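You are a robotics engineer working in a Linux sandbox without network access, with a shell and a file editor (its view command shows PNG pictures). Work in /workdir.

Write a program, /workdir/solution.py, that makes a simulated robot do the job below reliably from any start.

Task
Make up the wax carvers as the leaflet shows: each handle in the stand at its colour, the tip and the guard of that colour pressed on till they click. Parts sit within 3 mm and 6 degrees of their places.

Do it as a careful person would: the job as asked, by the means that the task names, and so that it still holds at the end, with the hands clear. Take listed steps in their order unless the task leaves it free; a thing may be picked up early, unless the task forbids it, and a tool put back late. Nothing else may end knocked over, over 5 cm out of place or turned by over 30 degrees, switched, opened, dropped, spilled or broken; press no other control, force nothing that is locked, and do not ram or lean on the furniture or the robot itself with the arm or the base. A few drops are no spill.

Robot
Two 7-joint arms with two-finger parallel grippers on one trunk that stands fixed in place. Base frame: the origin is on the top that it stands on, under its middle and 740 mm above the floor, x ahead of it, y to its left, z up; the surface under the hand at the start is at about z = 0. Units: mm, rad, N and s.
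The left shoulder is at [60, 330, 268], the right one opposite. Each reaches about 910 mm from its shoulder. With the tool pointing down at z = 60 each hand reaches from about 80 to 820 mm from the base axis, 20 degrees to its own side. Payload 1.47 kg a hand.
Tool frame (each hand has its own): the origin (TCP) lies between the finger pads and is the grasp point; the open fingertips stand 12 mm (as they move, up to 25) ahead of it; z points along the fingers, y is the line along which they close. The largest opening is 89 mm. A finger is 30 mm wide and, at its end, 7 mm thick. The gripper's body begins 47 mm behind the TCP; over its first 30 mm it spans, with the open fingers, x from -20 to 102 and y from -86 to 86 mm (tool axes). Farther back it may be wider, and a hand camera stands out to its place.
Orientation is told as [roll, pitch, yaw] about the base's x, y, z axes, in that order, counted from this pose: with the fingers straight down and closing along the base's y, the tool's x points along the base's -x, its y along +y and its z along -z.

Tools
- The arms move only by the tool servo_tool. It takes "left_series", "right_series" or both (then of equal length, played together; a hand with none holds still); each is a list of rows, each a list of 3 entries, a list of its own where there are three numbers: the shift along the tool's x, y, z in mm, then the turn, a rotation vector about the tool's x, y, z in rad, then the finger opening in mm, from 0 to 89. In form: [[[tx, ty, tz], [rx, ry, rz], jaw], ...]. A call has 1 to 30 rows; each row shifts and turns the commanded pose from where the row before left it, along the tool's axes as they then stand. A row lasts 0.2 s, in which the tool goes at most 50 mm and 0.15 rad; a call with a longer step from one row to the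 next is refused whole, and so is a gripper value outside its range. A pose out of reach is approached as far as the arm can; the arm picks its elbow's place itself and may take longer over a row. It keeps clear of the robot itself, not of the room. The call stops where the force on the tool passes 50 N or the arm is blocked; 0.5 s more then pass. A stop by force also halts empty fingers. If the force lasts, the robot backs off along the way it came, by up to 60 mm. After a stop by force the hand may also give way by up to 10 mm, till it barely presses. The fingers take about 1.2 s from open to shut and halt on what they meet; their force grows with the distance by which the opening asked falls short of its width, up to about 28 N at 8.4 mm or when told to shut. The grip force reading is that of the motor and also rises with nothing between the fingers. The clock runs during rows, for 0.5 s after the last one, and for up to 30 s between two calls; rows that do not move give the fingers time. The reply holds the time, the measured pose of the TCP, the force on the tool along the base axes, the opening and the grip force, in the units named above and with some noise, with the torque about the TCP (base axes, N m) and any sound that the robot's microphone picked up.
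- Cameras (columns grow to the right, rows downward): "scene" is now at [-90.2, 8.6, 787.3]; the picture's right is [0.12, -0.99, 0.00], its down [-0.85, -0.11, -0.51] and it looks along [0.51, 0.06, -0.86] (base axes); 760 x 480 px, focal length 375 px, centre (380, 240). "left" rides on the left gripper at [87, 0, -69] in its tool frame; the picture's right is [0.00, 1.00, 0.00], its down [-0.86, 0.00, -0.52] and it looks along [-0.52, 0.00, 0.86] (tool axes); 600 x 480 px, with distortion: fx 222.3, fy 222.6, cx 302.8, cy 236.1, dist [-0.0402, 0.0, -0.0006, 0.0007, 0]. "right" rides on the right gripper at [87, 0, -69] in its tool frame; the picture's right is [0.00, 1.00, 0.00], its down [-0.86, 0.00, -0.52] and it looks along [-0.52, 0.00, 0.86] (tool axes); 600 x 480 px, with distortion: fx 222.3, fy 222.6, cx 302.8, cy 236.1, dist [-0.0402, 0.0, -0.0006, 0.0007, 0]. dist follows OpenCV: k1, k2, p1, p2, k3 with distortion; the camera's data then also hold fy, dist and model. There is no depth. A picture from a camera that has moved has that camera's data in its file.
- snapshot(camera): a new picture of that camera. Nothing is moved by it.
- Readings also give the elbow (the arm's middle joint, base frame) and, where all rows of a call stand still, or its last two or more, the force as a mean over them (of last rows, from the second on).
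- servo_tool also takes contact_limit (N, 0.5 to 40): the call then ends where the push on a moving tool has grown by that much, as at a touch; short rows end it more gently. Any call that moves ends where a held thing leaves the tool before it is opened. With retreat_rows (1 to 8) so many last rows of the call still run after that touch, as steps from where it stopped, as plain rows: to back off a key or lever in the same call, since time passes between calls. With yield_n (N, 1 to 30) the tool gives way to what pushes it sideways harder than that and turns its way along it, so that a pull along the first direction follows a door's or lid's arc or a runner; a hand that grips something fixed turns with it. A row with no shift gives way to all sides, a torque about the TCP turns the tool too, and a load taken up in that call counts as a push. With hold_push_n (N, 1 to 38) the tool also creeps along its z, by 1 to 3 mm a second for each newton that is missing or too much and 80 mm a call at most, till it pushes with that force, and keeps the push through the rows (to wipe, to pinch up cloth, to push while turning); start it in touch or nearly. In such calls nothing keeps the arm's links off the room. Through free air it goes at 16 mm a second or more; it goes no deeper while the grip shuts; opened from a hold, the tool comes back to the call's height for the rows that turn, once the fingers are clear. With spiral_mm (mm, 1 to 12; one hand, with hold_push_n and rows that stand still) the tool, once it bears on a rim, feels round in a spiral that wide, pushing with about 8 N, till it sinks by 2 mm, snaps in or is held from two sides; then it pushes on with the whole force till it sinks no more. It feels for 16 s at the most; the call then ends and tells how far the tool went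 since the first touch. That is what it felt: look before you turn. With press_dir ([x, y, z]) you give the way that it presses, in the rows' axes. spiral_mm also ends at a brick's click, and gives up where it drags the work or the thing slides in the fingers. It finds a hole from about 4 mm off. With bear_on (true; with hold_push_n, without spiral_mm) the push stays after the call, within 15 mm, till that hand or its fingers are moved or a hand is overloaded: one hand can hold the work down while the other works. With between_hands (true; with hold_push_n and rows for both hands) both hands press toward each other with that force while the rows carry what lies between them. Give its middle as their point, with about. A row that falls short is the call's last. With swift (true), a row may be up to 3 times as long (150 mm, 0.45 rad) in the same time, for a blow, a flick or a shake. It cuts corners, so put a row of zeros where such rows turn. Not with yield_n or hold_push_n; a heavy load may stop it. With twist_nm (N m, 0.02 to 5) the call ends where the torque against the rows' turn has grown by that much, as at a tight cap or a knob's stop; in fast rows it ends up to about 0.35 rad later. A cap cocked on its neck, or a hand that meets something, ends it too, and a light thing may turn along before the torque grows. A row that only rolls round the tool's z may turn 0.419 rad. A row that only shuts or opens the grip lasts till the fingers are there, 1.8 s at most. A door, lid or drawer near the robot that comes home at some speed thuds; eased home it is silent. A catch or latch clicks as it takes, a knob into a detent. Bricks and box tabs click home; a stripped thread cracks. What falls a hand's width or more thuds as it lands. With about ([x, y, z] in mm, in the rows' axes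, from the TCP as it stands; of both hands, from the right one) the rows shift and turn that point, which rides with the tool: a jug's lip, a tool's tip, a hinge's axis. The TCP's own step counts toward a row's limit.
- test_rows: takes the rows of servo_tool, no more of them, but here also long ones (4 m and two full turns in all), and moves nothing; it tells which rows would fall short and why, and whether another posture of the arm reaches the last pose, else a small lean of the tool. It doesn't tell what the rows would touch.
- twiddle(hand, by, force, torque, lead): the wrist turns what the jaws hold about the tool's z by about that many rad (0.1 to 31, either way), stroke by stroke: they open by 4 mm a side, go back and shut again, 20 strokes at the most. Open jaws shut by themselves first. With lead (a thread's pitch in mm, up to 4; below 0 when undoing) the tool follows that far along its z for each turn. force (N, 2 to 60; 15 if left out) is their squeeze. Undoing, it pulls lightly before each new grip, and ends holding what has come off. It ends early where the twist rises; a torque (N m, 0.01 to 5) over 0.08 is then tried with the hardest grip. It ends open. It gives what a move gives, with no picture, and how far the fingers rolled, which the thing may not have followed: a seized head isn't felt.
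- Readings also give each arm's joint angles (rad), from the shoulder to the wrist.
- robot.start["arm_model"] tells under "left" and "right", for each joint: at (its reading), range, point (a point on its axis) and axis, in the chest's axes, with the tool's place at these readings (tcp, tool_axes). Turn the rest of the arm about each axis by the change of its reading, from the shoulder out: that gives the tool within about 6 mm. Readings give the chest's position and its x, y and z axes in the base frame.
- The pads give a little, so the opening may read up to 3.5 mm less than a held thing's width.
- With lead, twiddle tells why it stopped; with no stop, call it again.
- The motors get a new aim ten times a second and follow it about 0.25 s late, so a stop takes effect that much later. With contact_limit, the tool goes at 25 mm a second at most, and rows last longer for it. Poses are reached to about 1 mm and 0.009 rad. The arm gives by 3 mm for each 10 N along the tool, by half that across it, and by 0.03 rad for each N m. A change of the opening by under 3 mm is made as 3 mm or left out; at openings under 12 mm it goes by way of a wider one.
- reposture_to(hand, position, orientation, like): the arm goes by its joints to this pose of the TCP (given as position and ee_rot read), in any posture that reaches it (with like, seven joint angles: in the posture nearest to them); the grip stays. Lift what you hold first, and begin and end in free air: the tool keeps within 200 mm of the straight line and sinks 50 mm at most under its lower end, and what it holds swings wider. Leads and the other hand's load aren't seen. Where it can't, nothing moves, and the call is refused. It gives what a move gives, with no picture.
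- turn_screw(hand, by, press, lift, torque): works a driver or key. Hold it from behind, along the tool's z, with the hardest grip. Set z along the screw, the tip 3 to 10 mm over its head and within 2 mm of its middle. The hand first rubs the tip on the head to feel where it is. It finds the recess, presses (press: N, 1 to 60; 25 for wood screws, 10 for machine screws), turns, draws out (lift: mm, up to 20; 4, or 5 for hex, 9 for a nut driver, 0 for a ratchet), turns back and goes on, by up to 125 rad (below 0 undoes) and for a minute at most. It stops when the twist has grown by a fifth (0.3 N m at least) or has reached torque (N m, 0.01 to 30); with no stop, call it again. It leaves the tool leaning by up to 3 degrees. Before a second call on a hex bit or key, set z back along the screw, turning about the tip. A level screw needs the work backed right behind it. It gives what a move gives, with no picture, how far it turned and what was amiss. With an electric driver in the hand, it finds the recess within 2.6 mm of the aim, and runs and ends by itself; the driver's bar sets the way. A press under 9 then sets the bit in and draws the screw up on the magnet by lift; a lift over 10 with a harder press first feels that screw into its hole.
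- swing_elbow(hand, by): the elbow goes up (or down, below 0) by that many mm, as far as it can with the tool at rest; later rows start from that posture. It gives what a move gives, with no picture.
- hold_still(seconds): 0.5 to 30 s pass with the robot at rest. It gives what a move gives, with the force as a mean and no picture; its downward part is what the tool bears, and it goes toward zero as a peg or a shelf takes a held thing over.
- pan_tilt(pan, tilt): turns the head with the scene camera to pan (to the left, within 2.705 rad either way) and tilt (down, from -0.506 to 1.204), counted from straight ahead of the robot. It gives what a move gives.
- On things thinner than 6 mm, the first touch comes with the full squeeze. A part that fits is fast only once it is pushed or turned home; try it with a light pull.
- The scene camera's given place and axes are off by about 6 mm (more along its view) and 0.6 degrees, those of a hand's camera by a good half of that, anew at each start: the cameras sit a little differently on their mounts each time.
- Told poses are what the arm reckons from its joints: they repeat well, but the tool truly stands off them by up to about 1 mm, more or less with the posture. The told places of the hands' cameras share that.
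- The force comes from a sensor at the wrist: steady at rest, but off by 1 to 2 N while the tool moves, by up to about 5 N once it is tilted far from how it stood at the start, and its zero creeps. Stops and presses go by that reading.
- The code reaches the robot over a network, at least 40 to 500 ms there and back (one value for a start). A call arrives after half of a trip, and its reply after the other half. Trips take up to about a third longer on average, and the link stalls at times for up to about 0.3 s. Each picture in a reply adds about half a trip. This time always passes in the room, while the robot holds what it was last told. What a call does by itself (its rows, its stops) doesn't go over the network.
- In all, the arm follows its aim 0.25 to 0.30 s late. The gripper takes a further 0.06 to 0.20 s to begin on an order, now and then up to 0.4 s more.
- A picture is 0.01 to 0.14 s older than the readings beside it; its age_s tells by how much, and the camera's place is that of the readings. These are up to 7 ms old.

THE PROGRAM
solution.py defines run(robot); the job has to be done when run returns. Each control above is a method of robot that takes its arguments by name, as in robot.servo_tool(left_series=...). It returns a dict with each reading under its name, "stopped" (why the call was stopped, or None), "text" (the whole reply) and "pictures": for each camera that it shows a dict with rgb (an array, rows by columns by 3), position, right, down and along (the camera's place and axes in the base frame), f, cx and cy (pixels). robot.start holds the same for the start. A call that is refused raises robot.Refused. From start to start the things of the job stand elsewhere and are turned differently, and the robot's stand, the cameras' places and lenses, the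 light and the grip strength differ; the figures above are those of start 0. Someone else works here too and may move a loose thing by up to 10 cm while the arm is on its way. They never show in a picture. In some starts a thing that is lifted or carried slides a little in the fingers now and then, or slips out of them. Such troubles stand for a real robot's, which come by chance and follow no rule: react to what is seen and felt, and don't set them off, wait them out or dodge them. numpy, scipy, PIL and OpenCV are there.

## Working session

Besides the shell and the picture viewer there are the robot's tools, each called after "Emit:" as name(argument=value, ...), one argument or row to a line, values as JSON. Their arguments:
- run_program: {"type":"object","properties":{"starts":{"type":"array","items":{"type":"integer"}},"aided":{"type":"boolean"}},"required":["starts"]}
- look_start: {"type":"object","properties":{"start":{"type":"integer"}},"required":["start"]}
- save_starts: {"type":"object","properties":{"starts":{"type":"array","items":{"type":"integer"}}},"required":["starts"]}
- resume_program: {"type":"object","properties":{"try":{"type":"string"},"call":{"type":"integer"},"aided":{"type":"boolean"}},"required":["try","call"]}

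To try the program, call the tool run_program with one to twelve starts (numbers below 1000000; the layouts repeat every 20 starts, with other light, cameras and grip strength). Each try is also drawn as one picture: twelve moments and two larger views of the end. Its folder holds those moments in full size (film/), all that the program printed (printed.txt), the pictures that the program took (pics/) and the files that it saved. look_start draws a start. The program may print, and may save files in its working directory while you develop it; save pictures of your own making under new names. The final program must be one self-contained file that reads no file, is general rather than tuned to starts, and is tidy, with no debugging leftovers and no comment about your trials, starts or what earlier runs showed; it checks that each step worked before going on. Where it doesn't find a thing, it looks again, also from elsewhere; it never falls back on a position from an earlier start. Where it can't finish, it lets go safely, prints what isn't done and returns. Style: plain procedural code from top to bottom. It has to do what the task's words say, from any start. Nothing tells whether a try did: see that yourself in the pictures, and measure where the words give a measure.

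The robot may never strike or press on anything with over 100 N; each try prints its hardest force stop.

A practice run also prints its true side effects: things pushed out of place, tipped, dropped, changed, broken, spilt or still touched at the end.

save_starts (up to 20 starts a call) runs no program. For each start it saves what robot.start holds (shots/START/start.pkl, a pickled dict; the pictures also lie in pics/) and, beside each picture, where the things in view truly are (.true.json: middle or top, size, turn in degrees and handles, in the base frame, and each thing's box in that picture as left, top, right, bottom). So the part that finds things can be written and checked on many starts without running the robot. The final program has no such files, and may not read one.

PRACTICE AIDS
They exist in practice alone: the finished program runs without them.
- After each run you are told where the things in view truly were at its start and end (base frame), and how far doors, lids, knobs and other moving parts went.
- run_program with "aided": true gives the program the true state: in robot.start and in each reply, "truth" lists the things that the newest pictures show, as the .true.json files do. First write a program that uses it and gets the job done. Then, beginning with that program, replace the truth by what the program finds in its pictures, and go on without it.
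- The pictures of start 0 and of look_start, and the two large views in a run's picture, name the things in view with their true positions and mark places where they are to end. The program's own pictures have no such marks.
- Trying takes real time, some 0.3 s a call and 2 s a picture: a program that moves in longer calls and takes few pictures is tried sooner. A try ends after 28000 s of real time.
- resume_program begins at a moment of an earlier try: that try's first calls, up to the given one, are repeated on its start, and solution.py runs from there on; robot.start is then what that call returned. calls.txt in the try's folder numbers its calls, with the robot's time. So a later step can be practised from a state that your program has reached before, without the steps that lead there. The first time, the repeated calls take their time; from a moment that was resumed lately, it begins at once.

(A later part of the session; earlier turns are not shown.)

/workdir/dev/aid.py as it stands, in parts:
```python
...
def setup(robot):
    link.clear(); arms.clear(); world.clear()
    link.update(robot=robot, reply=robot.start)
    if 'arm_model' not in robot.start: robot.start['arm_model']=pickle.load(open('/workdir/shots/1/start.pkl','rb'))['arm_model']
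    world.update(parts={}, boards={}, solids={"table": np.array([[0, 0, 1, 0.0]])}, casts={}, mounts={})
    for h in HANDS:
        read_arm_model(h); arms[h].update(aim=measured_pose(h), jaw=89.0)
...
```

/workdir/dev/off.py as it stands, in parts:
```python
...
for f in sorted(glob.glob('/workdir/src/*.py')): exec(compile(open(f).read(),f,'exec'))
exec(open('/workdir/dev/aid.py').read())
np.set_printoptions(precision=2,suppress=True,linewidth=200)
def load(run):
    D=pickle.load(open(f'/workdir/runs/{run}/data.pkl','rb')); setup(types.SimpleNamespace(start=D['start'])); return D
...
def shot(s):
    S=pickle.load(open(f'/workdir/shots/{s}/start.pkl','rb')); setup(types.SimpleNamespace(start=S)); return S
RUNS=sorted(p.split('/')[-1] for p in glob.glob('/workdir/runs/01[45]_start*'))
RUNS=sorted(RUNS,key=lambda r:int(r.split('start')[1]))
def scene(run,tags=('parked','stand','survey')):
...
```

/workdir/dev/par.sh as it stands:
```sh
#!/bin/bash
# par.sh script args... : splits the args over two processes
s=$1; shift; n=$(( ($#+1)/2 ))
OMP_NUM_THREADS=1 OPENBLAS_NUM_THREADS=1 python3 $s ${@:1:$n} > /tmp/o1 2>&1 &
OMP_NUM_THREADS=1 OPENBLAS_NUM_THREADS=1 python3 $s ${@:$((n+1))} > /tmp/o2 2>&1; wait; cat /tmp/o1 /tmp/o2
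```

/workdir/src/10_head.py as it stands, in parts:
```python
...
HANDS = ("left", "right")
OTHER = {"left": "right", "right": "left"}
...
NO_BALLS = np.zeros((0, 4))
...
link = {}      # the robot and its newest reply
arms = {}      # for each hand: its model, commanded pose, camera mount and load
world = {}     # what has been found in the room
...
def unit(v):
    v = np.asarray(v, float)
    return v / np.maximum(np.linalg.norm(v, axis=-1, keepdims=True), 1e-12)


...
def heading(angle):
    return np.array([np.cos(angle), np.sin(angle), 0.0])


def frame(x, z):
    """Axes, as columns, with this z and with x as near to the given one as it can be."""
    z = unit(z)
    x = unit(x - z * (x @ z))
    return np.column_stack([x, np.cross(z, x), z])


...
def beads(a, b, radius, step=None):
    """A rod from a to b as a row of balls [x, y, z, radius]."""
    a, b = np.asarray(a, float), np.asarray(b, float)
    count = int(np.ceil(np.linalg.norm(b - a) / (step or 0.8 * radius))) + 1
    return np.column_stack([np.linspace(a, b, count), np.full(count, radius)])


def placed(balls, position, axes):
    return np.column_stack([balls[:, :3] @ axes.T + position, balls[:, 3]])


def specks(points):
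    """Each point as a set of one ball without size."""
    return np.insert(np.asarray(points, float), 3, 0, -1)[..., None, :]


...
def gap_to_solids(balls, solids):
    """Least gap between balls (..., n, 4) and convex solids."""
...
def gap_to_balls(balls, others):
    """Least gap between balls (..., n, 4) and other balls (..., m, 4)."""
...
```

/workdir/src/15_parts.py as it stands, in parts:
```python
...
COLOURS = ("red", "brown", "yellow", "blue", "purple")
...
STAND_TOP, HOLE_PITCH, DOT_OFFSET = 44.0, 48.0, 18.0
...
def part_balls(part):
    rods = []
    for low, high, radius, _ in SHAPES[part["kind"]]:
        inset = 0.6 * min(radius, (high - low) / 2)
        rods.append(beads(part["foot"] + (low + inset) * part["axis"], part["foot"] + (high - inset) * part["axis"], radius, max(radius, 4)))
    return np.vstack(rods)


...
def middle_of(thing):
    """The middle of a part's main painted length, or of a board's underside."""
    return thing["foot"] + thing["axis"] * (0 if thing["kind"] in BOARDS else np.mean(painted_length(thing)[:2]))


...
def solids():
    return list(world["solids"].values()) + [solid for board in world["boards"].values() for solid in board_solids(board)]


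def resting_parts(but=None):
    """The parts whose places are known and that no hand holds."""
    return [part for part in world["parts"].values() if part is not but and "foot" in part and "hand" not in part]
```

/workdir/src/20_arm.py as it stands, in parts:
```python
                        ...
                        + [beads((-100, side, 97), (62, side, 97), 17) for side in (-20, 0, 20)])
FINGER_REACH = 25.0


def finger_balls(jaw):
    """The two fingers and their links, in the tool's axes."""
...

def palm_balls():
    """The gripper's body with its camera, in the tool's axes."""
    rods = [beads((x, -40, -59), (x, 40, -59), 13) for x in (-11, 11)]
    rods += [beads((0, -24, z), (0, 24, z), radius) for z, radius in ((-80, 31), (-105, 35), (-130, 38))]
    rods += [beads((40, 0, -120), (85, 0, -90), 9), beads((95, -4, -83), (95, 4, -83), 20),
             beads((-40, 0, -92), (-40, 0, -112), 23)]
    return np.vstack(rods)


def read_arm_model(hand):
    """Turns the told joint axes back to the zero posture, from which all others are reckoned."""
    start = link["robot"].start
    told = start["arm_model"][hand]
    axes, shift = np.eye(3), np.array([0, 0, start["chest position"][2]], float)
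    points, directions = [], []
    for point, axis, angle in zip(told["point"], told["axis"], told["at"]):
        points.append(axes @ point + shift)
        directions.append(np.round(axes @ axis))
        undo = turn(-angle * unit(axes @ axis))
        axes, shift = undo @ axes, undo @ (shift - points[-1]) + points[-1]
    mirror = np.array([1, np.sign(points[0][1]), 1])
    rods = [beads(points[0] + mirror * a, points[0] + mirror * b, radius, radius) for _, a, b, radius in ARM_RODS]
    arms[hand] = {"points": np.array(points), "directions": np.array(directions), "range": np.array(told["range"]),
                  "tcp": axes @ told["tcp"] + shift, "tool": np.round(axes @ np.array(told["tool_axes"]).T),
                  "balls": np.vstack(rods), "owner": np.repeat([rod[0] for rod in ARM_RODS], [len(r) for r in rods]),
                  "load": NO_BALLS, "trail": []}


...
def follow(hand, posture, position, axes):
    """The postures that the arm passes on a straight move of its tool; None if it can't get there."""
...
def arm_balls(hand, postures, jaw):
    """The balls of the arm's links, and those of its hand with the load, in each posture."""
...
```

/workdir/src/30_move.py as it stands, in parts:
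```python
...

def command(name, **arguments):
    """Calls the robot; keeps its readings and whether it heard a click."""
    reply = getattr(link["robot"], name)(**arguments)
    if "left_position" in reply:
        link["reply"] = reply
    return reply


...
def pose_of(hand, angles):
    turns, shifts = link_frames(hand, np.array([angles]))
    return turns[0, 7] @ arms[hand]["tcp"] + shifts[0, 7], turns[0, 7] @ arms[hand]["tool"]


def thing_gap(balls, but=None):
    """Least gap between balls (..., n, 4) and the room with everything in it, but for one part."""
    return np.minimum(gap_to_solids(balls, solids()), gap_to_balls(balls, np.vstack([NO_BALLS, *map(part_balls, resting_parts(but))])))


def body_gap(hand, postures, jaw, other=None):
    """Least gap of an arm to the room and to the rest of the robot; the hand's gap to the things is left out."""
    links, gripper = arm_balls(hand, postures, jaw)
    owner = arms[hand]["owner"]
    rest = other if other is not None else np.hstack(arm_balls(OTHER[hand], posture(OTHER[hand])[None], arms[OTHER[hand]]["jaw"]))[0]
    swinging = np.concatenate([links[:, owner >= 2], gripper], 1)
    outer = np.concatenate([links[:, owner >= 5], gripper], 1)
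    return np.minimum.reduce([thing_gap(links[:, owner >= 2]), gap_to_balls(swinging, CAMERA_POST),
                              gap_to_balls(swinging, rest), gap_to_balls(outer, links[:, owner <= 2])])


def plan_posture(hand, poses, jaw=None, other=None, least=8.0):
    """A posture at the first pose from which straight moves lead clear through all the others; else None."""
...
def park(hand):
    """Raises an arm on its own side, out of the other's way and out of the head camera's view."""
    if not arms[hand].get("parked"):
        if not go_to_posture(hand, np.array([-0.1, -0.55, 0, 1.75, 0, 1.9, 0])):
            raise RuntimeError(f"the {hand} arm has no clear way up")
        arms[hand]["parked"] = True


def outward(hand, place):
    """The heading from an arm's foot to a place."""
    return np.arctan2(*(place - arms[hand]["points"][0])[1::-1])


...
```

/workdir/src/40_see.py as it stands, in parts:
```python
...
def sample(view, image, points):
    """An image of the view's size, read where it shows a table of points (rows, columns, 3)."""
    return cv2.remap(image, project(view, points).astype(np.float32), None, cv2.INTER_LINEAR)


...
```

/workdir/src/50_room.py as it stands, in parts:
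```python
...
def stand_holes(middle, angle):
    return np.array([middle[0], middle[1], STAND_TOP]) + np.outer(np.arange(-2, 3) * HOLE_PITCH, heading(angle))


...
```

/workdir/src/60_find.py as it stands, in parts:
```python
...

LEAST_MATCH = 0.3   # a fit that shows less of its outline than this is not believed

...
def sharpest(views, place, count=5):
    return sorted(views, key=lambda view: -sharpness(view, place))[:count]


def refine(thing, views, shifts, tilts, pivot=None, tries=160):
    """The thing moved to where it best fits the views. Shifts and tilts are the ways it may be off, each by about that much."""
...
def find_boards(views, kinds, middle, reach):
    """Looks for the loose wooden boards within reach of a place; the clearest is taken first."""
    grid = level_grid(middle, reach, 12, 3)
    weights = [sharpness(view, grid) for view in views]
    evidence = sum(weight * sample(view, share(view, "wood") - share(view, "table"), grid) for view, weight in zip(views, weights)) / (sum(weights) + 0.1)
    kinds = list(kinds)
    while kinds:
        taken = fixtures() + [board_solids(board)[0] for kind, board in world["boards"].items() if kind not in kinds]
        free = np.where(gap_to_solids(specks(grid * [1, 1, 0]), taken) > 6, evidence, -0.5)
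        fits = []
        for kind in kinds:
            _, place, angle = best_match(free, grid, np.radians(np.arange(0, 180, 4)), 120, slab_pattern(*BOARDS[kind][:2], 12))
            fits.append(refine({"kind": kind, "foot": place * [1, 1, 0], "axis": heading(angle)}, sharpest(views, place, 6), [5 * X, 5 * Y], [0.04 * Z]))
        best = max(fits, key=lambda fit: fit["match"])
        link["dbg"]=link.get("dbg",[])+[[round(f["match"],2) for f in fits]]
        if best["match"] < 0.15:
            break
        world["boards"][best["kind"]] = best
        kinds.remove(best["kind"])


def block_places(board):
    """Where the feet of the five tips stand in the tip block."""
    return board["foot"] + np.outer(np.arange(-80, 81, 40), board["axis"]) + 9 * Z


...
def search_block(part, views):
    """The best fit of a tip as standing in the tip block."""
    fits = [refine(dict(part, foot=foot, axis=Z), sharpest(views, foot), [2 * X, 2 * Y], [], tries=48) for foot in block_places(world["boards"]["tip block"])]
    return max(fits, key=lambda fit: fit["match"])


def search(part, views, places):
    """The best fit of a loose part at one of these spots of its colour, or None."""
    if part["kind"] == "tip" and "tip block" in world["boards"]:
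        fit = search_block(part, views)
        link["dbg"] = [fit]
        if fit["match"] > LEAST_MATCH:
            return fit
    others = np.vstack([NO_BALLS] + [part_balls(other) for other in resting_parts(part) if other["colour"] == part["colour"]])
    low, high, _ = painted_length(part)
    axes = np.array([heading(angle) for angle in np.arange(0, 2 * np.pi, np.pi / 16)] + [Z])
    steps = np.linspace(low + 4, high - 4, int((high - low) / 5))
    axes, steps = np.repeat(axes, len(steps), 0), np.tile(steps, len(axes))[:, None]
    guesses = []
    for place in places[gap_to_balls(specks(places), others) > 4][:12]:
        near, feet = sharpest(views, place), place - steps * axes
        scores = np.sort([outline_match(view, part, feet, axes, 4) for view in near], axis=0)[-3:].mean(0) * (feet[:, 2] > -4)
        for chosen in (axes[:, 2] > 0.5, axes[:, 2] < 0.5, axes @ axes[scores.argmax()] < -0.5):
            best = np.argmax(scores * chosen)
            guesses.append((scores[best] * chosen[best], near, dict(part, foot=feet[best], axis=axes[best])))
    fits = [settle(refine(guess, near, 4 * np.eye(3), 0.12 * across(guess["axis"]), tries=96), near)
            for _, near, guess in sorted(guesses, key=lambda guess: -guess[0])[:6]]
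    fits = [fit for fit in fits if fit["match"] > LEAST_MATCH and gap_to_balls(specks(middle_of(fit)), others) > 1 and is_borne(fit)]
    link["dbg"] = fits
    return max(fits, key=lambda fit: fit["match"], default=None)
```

```bash
cd /workdir && cat >> src/60_find.py <<'E'


def ferrule_first(handle, views):
    """The handle with its axis toward its ferrule. Yellow paint has the colour of brass, but not its gleam."""
    marks = []
    for view in sharpest(views, middle_of(handle), 4):
        aside = np.linspace(-4.5, 4.5, 7)[:, None] * unit(np.cross(handle["axis"], middle_of(handle) - view["position"]))
        foot, low, high, top = (sample(view, view["rgb"], handle["foot"] + aside + (start + np.arange(0, 7, 2))[:, None, None] * handle["axis"]).mean(0)
                                for start in (4, 16, 73, 87))
        marks.append(np.abs(top - high).sum() / (top + high + 1).sum() - np.abs(foot - low).sum() / (foot + low + 1).sum())
    link["dbg"] = marks
    return handle if np.median(marks) > 0 else dict(handle, foot=handle["foot"] + 97 * handle["axis"], axis=-handle["axis"])
E
cat > /tmp/a.py <<'E'
exec(open('/workdir/dev/off.py').read())
for run in [r for r in RUNS if r.split('start')[1] in sys.argv[1:]]:
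    D,V,T=scene(run,('parked','stand','survey','close'))
    W=pickle.load(open(f'/workdir/dev/worlds/{run[-2:]}.pkl','rb'))['world']; h=W['parts']['handle','yellow']
    ferrule_first(h,V); a=np.array(link['dbg']); ferrule_first(h,[v for v in V if v['tag']!='close']); print(run[-2:],a,np.array(link['dbg']))
E
dev/par.sh /tmp/a.py $(seq 20 38)
```

```text
20 [0.04 0.03 0.09 0.09] [0.09 0.09 0.03 0.03]
21 [0.13 0.06 0.15 0.14] [0.15 0.14 0.14 0.13]
22 [0.1  0.2  0.08 0.12] [ 0.08  0.12  0.17 -0.07]
23 [0.13 0.09 0.13 0.1 ] [0.13 0.1  0.09 0.31]
24 [-0.06  0.15  0.12  0.09] [0.12 0.09 0.02 0.21]
25 [0.14 0.1  0.08 0.09] [0.08 0.09 0.14 0.07]
26 [0.07 0.07 0.08 0.08] [0.08 0.08 0.   0.08]
27 [0.1  0.05 0.08 0.08] [0.08 0.08 0.01 0.05]
28 [0.05 0.13 0.1  0.09] [0.1  0.09 0.06 0.11]
29 [ 0.18  0.05  0.65 -0.02] [ 0.65 -0.02  0.12  0.09]
30 [0.12 0.12 0.18 0.22] [0.18 0.22 0.15 0.03]
31 [0.12 0.11 0.17 0.9 ] [0.17 0.9  0.11 0.07]
32 [-0.04  0.15  0.13  0.03] [0.13 0.03 0.07 0.17]
33 [0.13 0.11 0.11 0.11] [0.11 0.11 0.19 0.1 ]
34 [0.14 0.07 0.08 0.06] [0.08 0.06 0.07 0.14]
35 [0.14 0.09 0.08 0.08] [0.08 0.08 0.25 0.11]
36 [0.17 0.04 0.07 0.1 ] [ 0.07  0.1  -0.43 -0.15]
37 [0.2  0.08 0.09 0.13] [ 0.09  0.13  0.12 -0.08]
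38 [0.1  0.06 0.11 0.13] [ 0.11  0.13  0.13 -0.03]
```

```bash
cd /workdir && grep -rh "heard" runs/*/printed.txt | cut -c1-200 | sort | uniq | head -5
python3 - <<'E'
p='/workdir/src/60_find.py'; s=open(p).read()
s=s.replace('''    link["dbg"] = marks\n''','')
s=s.replace('''    fits = [refine(dict(part, foot=foot, axis=Z), sharpest(views, foot), [2 * X, 2 * Y], [], tries=48) for foot in block_places(world["boards"]["tip block"])]
    return max(fits, key=lambda fit: fit["match"])''','''    taken = [other["foot"] for other in resting_parts(part) if other["kind"] == "tip"]
    fits = [refine(dict(part, foot=foot, axis=Z), sharpest(views, foot), [2 * X, 2 * Y], [], tries=48)
            for foot in block_places(world["boards"]["tip block"]) if all(np.linalg.norm(foot - other) > 10 for other in taken)]
    return max(fits, key=lambda fit: fit["match"], default={"match": 0})''')
s=s.replace("LEAST_MATCH = 0.3 ","LEAST_MATCH = 0.33 ")
s=s.replace('''        link["dbg"] = [fit]\n''','').replace('''    link["dbg"] = fits\n''','').replace('''        link["dbg"]=link.get("dbg",[])+[[round(f["match"],2) for f in fits]]\n''','')
open(p,'w').write(s)
p='/workdir/src/50_room.py'; s=open(p).read()
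s=''.join(l for l in s.splitlines(True) if 'link["dbg"]' not in l)
open(p,'w').write(s)
p='/workdir/src/30_move.py'; s=open(p).read()
s=s.replace('''def command(name''','''PARKED = np.array([-0.1, -0.55, 0, 1.75, 0, 1.9, 0])


def command(name''').replace("np.array([-0.1, -0.55, 0, 1.75, 0, 1.9, 0])):","PARKED):")
s=s.replace('''        link["reply"] = reply
''','''        link["reply"] = reply
    link["clicked"] |= any("snap" in line or "click" in line for line in reply["text"].splitlines() if line.startswith("heard"))
''')
s=s.replace('''def body_gap(''','''def bulk(hand, angles):
    """The balls of an arm in a posture, without its fingers and load."""
    links, gripper = arm_balls(hand, np.array([angles]), 0)
    return np.vstack([links[0], gripper[0, :len(PALM)]])


def body_gap(''')
s=s.replace("palm_balls()","PALM")
open(p,'w').write(s)
p='/workdir/src/20_arm.py'; s=open(p).read()
a=s.index('def palm_balls'); b=s.index('def read_arm_model')
s=s[:a]+s[b:]
s=s.replace('''FINGER_REACH = 25.0
''','''# The gripper's body with its camera, in the tool's axes.
PALM = np.vstack([beads((x, -40, -59), (x, 40, -59), 13) for x in (-11, 11)]
                 + [beads((0, -24, z), (0, 24, z), radius) for z, radius in ((-80, 31), (-105, 35), (-130, 38))]
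                 + [beads((40, 0, -120), (85, 0, -90), 9), beads((95, -4, -83), (95, 4, -83), 20), beads((-40, 0, -92), (-40, 0, -112), 23)])
''').replace("palm_balls()","PALM")
open(p,'w').write(s)
p='/workdir/dev/aid.py'; s=open(p).read()
s=s.replace("reply=robot.start)","reply=robot.start, clicked=False)")
open(p,'w').write(s)
E
cat > src/70_plan.py <<'E'


# ---------------------------------------------------------------- choosing grips
# A grip is a part's foot and axis in the tool's axes.

SEAT = {"handle": 10.0, "tip": 96.0, "guard": 93.0}       # height of a part's foot when it is home
RIM = {"handle": STAND_TOP, "tip": 107.0, "guard": 150.0}  # height of the top of what takes it
WIDTH = {"handle": 13.0, "tip": 10.0, "guard": 16.0}
OPENINGS = {"handle": (30, 22), "tip": (28, 19), "guard": (32, 26, 22)}
HOVER = 70.0


def grip_at(pitch, along, depth, shift=0.0):
    """The part's point this far along it lies at (shift, 0, depth). At a pitch of 0 degrees the hand is end on, over its top."""
    axis = np.array([np.sin(np.radians(pitch)), 0, -np.cos(np.radians(pitch))])
    return np.array([shift, 0, depth]) - along * axis, axis


def end_grips(kind):
    """Grips with which a part can be set in, each with its cost. A leaning hand reaches nearer to its arm's foot."""
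    if kind == "tip":
        return [(0, grip_at(0, 18, 19.5)), (1.2, grip_at(25, 19.5, 20, -9)), (1.2, grip_at(-25, 19.5, 20, 9)), (3, grip_at(0, 23.5, 19.5))]
    along = {"handle": 87, "guard": 56}[kind]
    return [(0, grip_at(0, along, 0))] + [(1.2, grip_at(pitch, along - 6, 7)) for pitch in (25, -25)]


def side_grips(kind, alongs):
    """Grips across a lying part, each with its cost; the fingertips pass its axis as far as what it lies on allows."""
    grips = []
    for rank, along in enumerate(alongs):
        for extra, below in enumerate({"handle": (10, 5), "tip": (4,), "guard": (6.5, 4.5)}[kind]):
            for tilt, inset in ((0, 15), (20, 9), (-20, 9), (35, 7), (-35, 7)):
                depth = 25 - (below - inset * abs(np.sin(np.radians(tilt)))) / np.cos(np.radians(tilt))
                grips += [(0.3 * rank + 0.8 * extra + abs(tilt) / 20, grip_at(side * (90 - tilt), along, depth, side * np.sign(tilt) * (15 - inset)))
                          for side in (1, -1) if depth < 24]
    return grips


def is_end_on(grip):
    return grip[1][2] < -0.75


def pose_for(grip, foot, axis, toward):
    """The tool pose that has a part there in this grip; the hand, or end on its camera, is on the side named."""
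    axes = frame(toward, axis) @ frame(X if is_end_on(grip) else -Z, grip[1]).T
    return foot - axes @ grip[0], axes


def drawn_back(pose, distance=HOVER):
    return pose[0] - distance * pose[1][:, 2], pose[1]


def raised(pose, rise):
    return pose[0] + rise * Z, pose[1]


def hole_of(hand, part):
    return arms[hand]["holes"][world["hole"][part["colour"]]] * [1, 1, 0]


def plan_setting(hand, part, grip):
    """The heading of the hand's camera with which it can set a part in, or None."""
    hole, kind = hole_of(hand, part), part["kind"]
    rest = bulk(OTHER[hand], PARKED)
    neighbours = np.vstack([NO_BALLS] + [part_balls(other) for other in resting_parts() if other["colour"] != part["colour"]])
    for angle in np.radians([0, 20, -20, 45, -45, 70, -70, 95, -95, 180, 135, -135]):
        poses = [pose_for(grip, hole + z * Z, Z, heading(angle)) for z in (RIM[kind] + 60, SEAT[kind])]
        balls = placed(np.vstack([PALM, finger_balls(OPENINGS[kind][0])]), *poses[1])
        if min(gap_to_solids(balls, solids()), gap_to_balls(balls, neighbours)) > 4 and plan_posture(hand, poses, 30, rest) is not None:
            return heading(angle)
    return None


def plan_takings(giver, part, grip):
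    """The ways, best first, in which the other hand can take a held part end on: its grip, opening and pose in the giver's axes."""
    holding = np.vstack([PALM, finger_balls(WIDTH[part["kind"]] + 2)])
    jaw, ways = OPENINGS[part["kind"]][0], []
    for cost, end_grip in end_grips(part["kind"]):
        found = []
        for extra, toward in ((0, Y), (0, -Y), (0.4, Z), (0.5, -Z)):
            pose = pose_for(end_grip, *grip, toward)
            if gap_to_balls(placed(finger_balls(jaw), *pose), holding) > 0.5 and gap_to_balls(placed(PALM, *pose), holding) > 12:
                found.append((cost + extra, end_grip, jaw, pose))
        if found and plan_setting(OTHER[giver], part, end_grip) is not None:
            ways += found
    return [way[1:] for way in sorted(ways, key=lambda way: way[0])]


def plan_meeting(giver, part, grip):
    """Where the giver holds a part out, as low as there is room: its posture and the taker's grip, opening and side. Else None."""
    taker, middle = OTHER[giver], grip[0] + 45 * grip[1]
    takings, load = plan_takings(giver, part, grip), part_balls(dict(part, foot=grip[0], axis=grip[1]))
    onward = -np.pi / 2 if giver == "left" else np.pi / 2
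    places = [(x, y, z) for z in (150, 200, 250, 300) for x, y in ((340, 0), (270, 0), (400, 0), (330, 130), (330, -130))]
    for end_grip, jaw, (position, axes) in takings[:6]:
        both = np.vstack([PALM, finger_balls(jaw), load, placed(np.vstack([PALM, finger_balls(jaw)]), position, axes)])
        for place, swing in [(place, swing) for swing in (0, 0.5, -0.5) for place in places]:
            turned = frame(heading(onward + swing), -Z) @ frame(Z - axes[:, 2], Z + axes[:, 2]).T
            giving = (place - turned @ middle, turned)
            taking = (giving[0] + turned @ position, turned @ axes)
            if thing_gap(placed(both, *giving), part) < 25:
                continue
            hands = np.vstack([placed(PALM, *taking), placed(PALM, *drawn_back(taking))])
            angles = plan_posture(giver, [giving, drawn_back(giving, 50)], jaw, hands, 10)
            if angles is not None and plan_posture(taker, [drawn_back(taking), taking], jaw, bulk(giver, angles), 10) is not None:
                return angles, end_grip, jaw, taking[1][:, 0]
    return None


def pick_options(part):
    """The ways to take a resting part that leave the hand clear: (cost, use, grip, opening, side), where use is what can follow."""
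    kind, axis = part["kind"], part["axis"]
    if axis[2] > 0.8:
        ways = [(cost, "set", grip, jaw, heading(angle)) for cost, grip in end_grips(kind) for jaw in OPENINGS[kind][:2]
                for angle in np.arange(0, 2 * np.pi, np.pi / 12)]
    else:
        low, high = {"handle": ((43, 30, 18), (58, 72)), "tip": ((1,), (18,)), "guard": ((12, 7, 2), (22, 32, 44, 56))}[kind]
        ways = [(cost + extra, use, grip, jaw, Z) for use, extra, alongs in (("pass", 0, low), ("move", 8, high))
                for cost, grip in side_grips(kind, alongs) for jaw in OPENINGS[kind]]
        if kind == "guard":
            ways += [(10 + abs(shift) / 9, "move", (np.array([shift, -31.5 * side, 13]), side * Y), 75, Z) for shift in (0, 9, -9, 13, -13) for side in (1, -1)]
    near = np.vstack([NO_BALLS] + [part_balls(other) for other in resting_parts(part) if np.linalg.norm(other["foot"] - part["foot"]) < 260])
    under = middle_of(part) - (WIDTH[kind] / 2 + 2.5) * Z
    beds = [solid for solid in solids() if gap_to_solids(specks(under), [solid]) < 0 or solid is world["solids"]["table"]]
    beside = [solid for solid in solids() if gap_to_solids(specks(under), [solid]) >= 0 and solid is not world["solids"]["table"]]
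    options = []
    for cost, use, grip, jaw, toward in ways:
        pose = pose_for(grip, part["foot"], axis, toward)
        shut = 63 if jaw > 63 else WIDTH[kind]
        fingers, palm = placed(np.vstack([finger_balls(jaw), finger_balls(shut)]), *pose), placed(PALM, *pose)
        if gap_to_solids(fingers, beds) < 0.3:
            continue
        gap = min(min(gap_to_solids(balls, beside), gap_to_balls(balls, near)) - margin for balls, margin in ((fingers, 0), (palm, 6)))
        if gap > -0.5:
            play = (jaw - shut) / 2
            options.append((cost + 5 / (gap + 1.5) + 4 / play + (9 if gap < 0.8 else 0), use, grip, jaw, toward))
    return options


def plan_pick(part):
    """The best way to take a resting part so that the job can go on from there: (cost, hand, use, grip, opening, side), or None."""
    options = []
    for cost, use, grip, jaw, toward in pick_options(part):
        position, axes = pose_for(grip, part["foot"], part["axis"], toward)
        for hand in HANDS:
            reach = np.linalg.norm((position - arms[hand]["points"][0])[:2])
            twist = np.arccos(np.clip(unit(axes[:, 0] * [1, 1, 0]) @ heading(outward(hand, position)), -1, 1))
            options.append((cost + abs(reach - 350) / 400 + 0.1 * twist ** 2, hand, use, grip, jaw, toward))
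    goes_on, reached = {}, {}
    for option in sorted(options, key=lambda option: option[0]):
        _, hand, use, grip, jaw, toward = option
        pose, key = pose_for(grip, part["foot"], part["axis"], toward), (hand, *grip[0], *grip[1])
        if not goes_on.get(key, True) or not reached.get((*key, *toward), True):
            continue
        reached[(*key, *toward)] = plan_posture(hand, [drawn_back(pose), pose], jaw, bulk(OTHER[hand], PARKED), 12) is not None
        if reached[(*key, *toward)]:
            goes_on[key] = use == "move" or {"set": plan_setting, "pass": plan_meeting}[use](hand, part, grip) is not None
            if goes_on[key]:
                return option
    return None
E
cat > dev/t_plan.py <<'E'
exec(open('/workdir/dev/off.py').read())
def world_of(n):
    shot(n); W=pickle.load(open(f'/workdir/dev/worlds/{n}.pkl','rb')); world.update(W['world'])
    for h in HANDS:
        arms[h]['holes']=stand_holes(world['stand']['middle'],world['stand']['angle']); link['reply'][h+'_joint angles']=PARKED.copy()
    world['hole']=dict(yellow=0,blue=1,red=2,purple=3,brown=4)
if __name__=='__main__':
  for n in sys.argv[1:]:
    world_of(n); t0=time.time(); line=[]
    for k in ('handle','tip','guard'):
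        todo=[world['parts'][k,c] for c in COLOURS]; out=[]
        while todo:
            plans=[(plan_pick(p),p) for p in (todo if k=='guard' else todo[:1])]
            o,p=min(plans,key=lambda x:x[0][0] if x[0] else 99); todo=[q for q in todo if q is not p]
            if o is None: out.append('NONE'+str(middle_of(p).round())); 
            else:
                g=o[3]; pitch=np.degrees(np.arctan2(g[1][0],-g[1][2])); s=f"{o[1][0]}{o[0]:.0f}"
                if abs(pitch)%90>1 and abs(pitch)%90<89: s+=f"p{pitch:.0f}"
                if o[2]=='move': s+='MOVE'+('e' if o[4]>60 else '')
                if o[2]=='pass':
                    m=plan_meeting(o[1],p,g); s+=f"z{pose_of(o[1],m[0])[0][2]/50:.0f}"+('t' if m[1][1][2]>-.99 else '')
                out.append(s)
            p.update(foot=hole_of('left',p)+SEAT[k]*Z,axis=Z)
        line.append(' '.join(out))
    print(n,' | '.join(line),round(time.time()-t0),flush=True)
E
dev/par.sh dev/t_plan.py $(seq 20 38)
```

```text
      heard: snap | stopped in row 3 (left hand): the force on the tool changed by as much as was asked; the commanded pose now lies on the row's line, as far along as the tool got
      left_mean force: [-3.57, 6.07, 21.43] | right_mean force: [0.24, -0.14, -0.05] | heard: snap
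20 r2z3 r2z3 r2z3 r3z3 l4p70z3t | r1 r1 r1 r1 r1 | r1z3 r1z3 r2z3 r2z3 r1z3 13
21 l2z3 l2z3 l2z3 l2z3 l2z3 | r1 r1 r1 l1 l1 | r2z3 r3p70z3t r4z3 r10MOVE r11MOVE 12
22 l2z3 l2z3 l2z3 l2z3 l2z3 | l1 r1 r1 r1 r1 | r1z3 r1z3 r5p110z3 r2z3 l10MOVE 13
23 l2z3 l2z3 l2z3 l2z3 r2z3 | r1 l2 l1 r3p-25 r2p-25 | r2z3 r3p110z3 r9MOVE r10MOVE r12p55MOVE 12
24 l2z3 l2z3 l2z3 r3z3 l4p70z3t | r1 r1 r1 r1 r2p-25 | r1 r1z3 r2z4 r10MOVE r2z3 12
25 l2z3 l2z3 r2z3 r3z3 r2z3 | l1 l2p25 l1 l2p25 l2p25 | r1z3 r1z3 r1z3 r1 r1z3 14
26 r2z3 r2z3 r2z3 r3z3 r2z3 | r3p-25 r3p-25 r2p-25 r3p-25 r2p-25 | r1z3 r1z3 l1z3 r3z3 l14MOVEe 15
27 l2z3 r2z3 l4p70z3t l4p70z3t l4p70z3t | r1 r1 r1 l1 l1 | r1 r1z3 l1z3 r1z3 l2z3 13
28 l2z3 l2z3 l2z3 l2z3 l2z3 | l1 l2p25 l1 r2p-25 r2p-25 | r1z3 r1z3 r1z3 r1z3 r6p70z3t 15
29 l2z3 l2z3 l2z3 l2z3 l2z3 | l2p25 l3p25 l2p25 r3p-25 r2p-25 | r1z3 r1z3 r1z3 r1z3 l3z3 17
30 l2z3 l2z3 l2z3 l2z3 l1z3 | l1 r1 r1 r1 r1 | r1z3 r1z3 r2z3 r2z3 r2z3 13
31 l2z3 l2z3 l1z3 l2z3 l1z3 | l1 l1 l1 l1 l1 | r1z3 r1z3 r1z3 r1z3 r10MOVE 14
32 l2z3 r2z3 r2z3 r3z3 l4p70z3t | l1 r1 r1 r1 r1 | r1 r1z3 r3z3 r1z3 r11MOVE 13
33 l2z3 l2z3 l1z3 l2z3 l1z3 | r1 r1 r1 l2 l1 | r1z3 l2z3 r3z3 r10MOVE r11MOVEe 12
34 r2z3 l2z3 l2z3 l2z3 l2z3 | r1 r1 r1 r1 r1 | r1z3 r2z3 r3p70z3t r1z3 r1z3 13
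35 l2z3 l2z3 l2z3 l2z3 l2z3 | r1 l1 l1 l1 l1 | r1z3 r1z3 r1z3 r1z3 r4z3 14
36 l2z3 l2z3 l2z3 r2z3 r2z3 | l1 l2 l1 r3p-25 r2p-25 | r1z3 r1 r1z3 r10p70MOVE r25p-55MOVE 12
37 l2z3 l2z3 l2z3 l2z3 l2z3 | l1 l1 l1 l1 l1 | r5p-70z3 l10MOVE r10MOVE r12MOVEe r1z3 11
38 l2z3 l2z3 l2z3 l2z3 l2z3 | l2p-25 l1 l1 l2p-25 l2p25 | r2z3 r1z3 r3p110z3 l12p110MOVE r12MOVE 15
```

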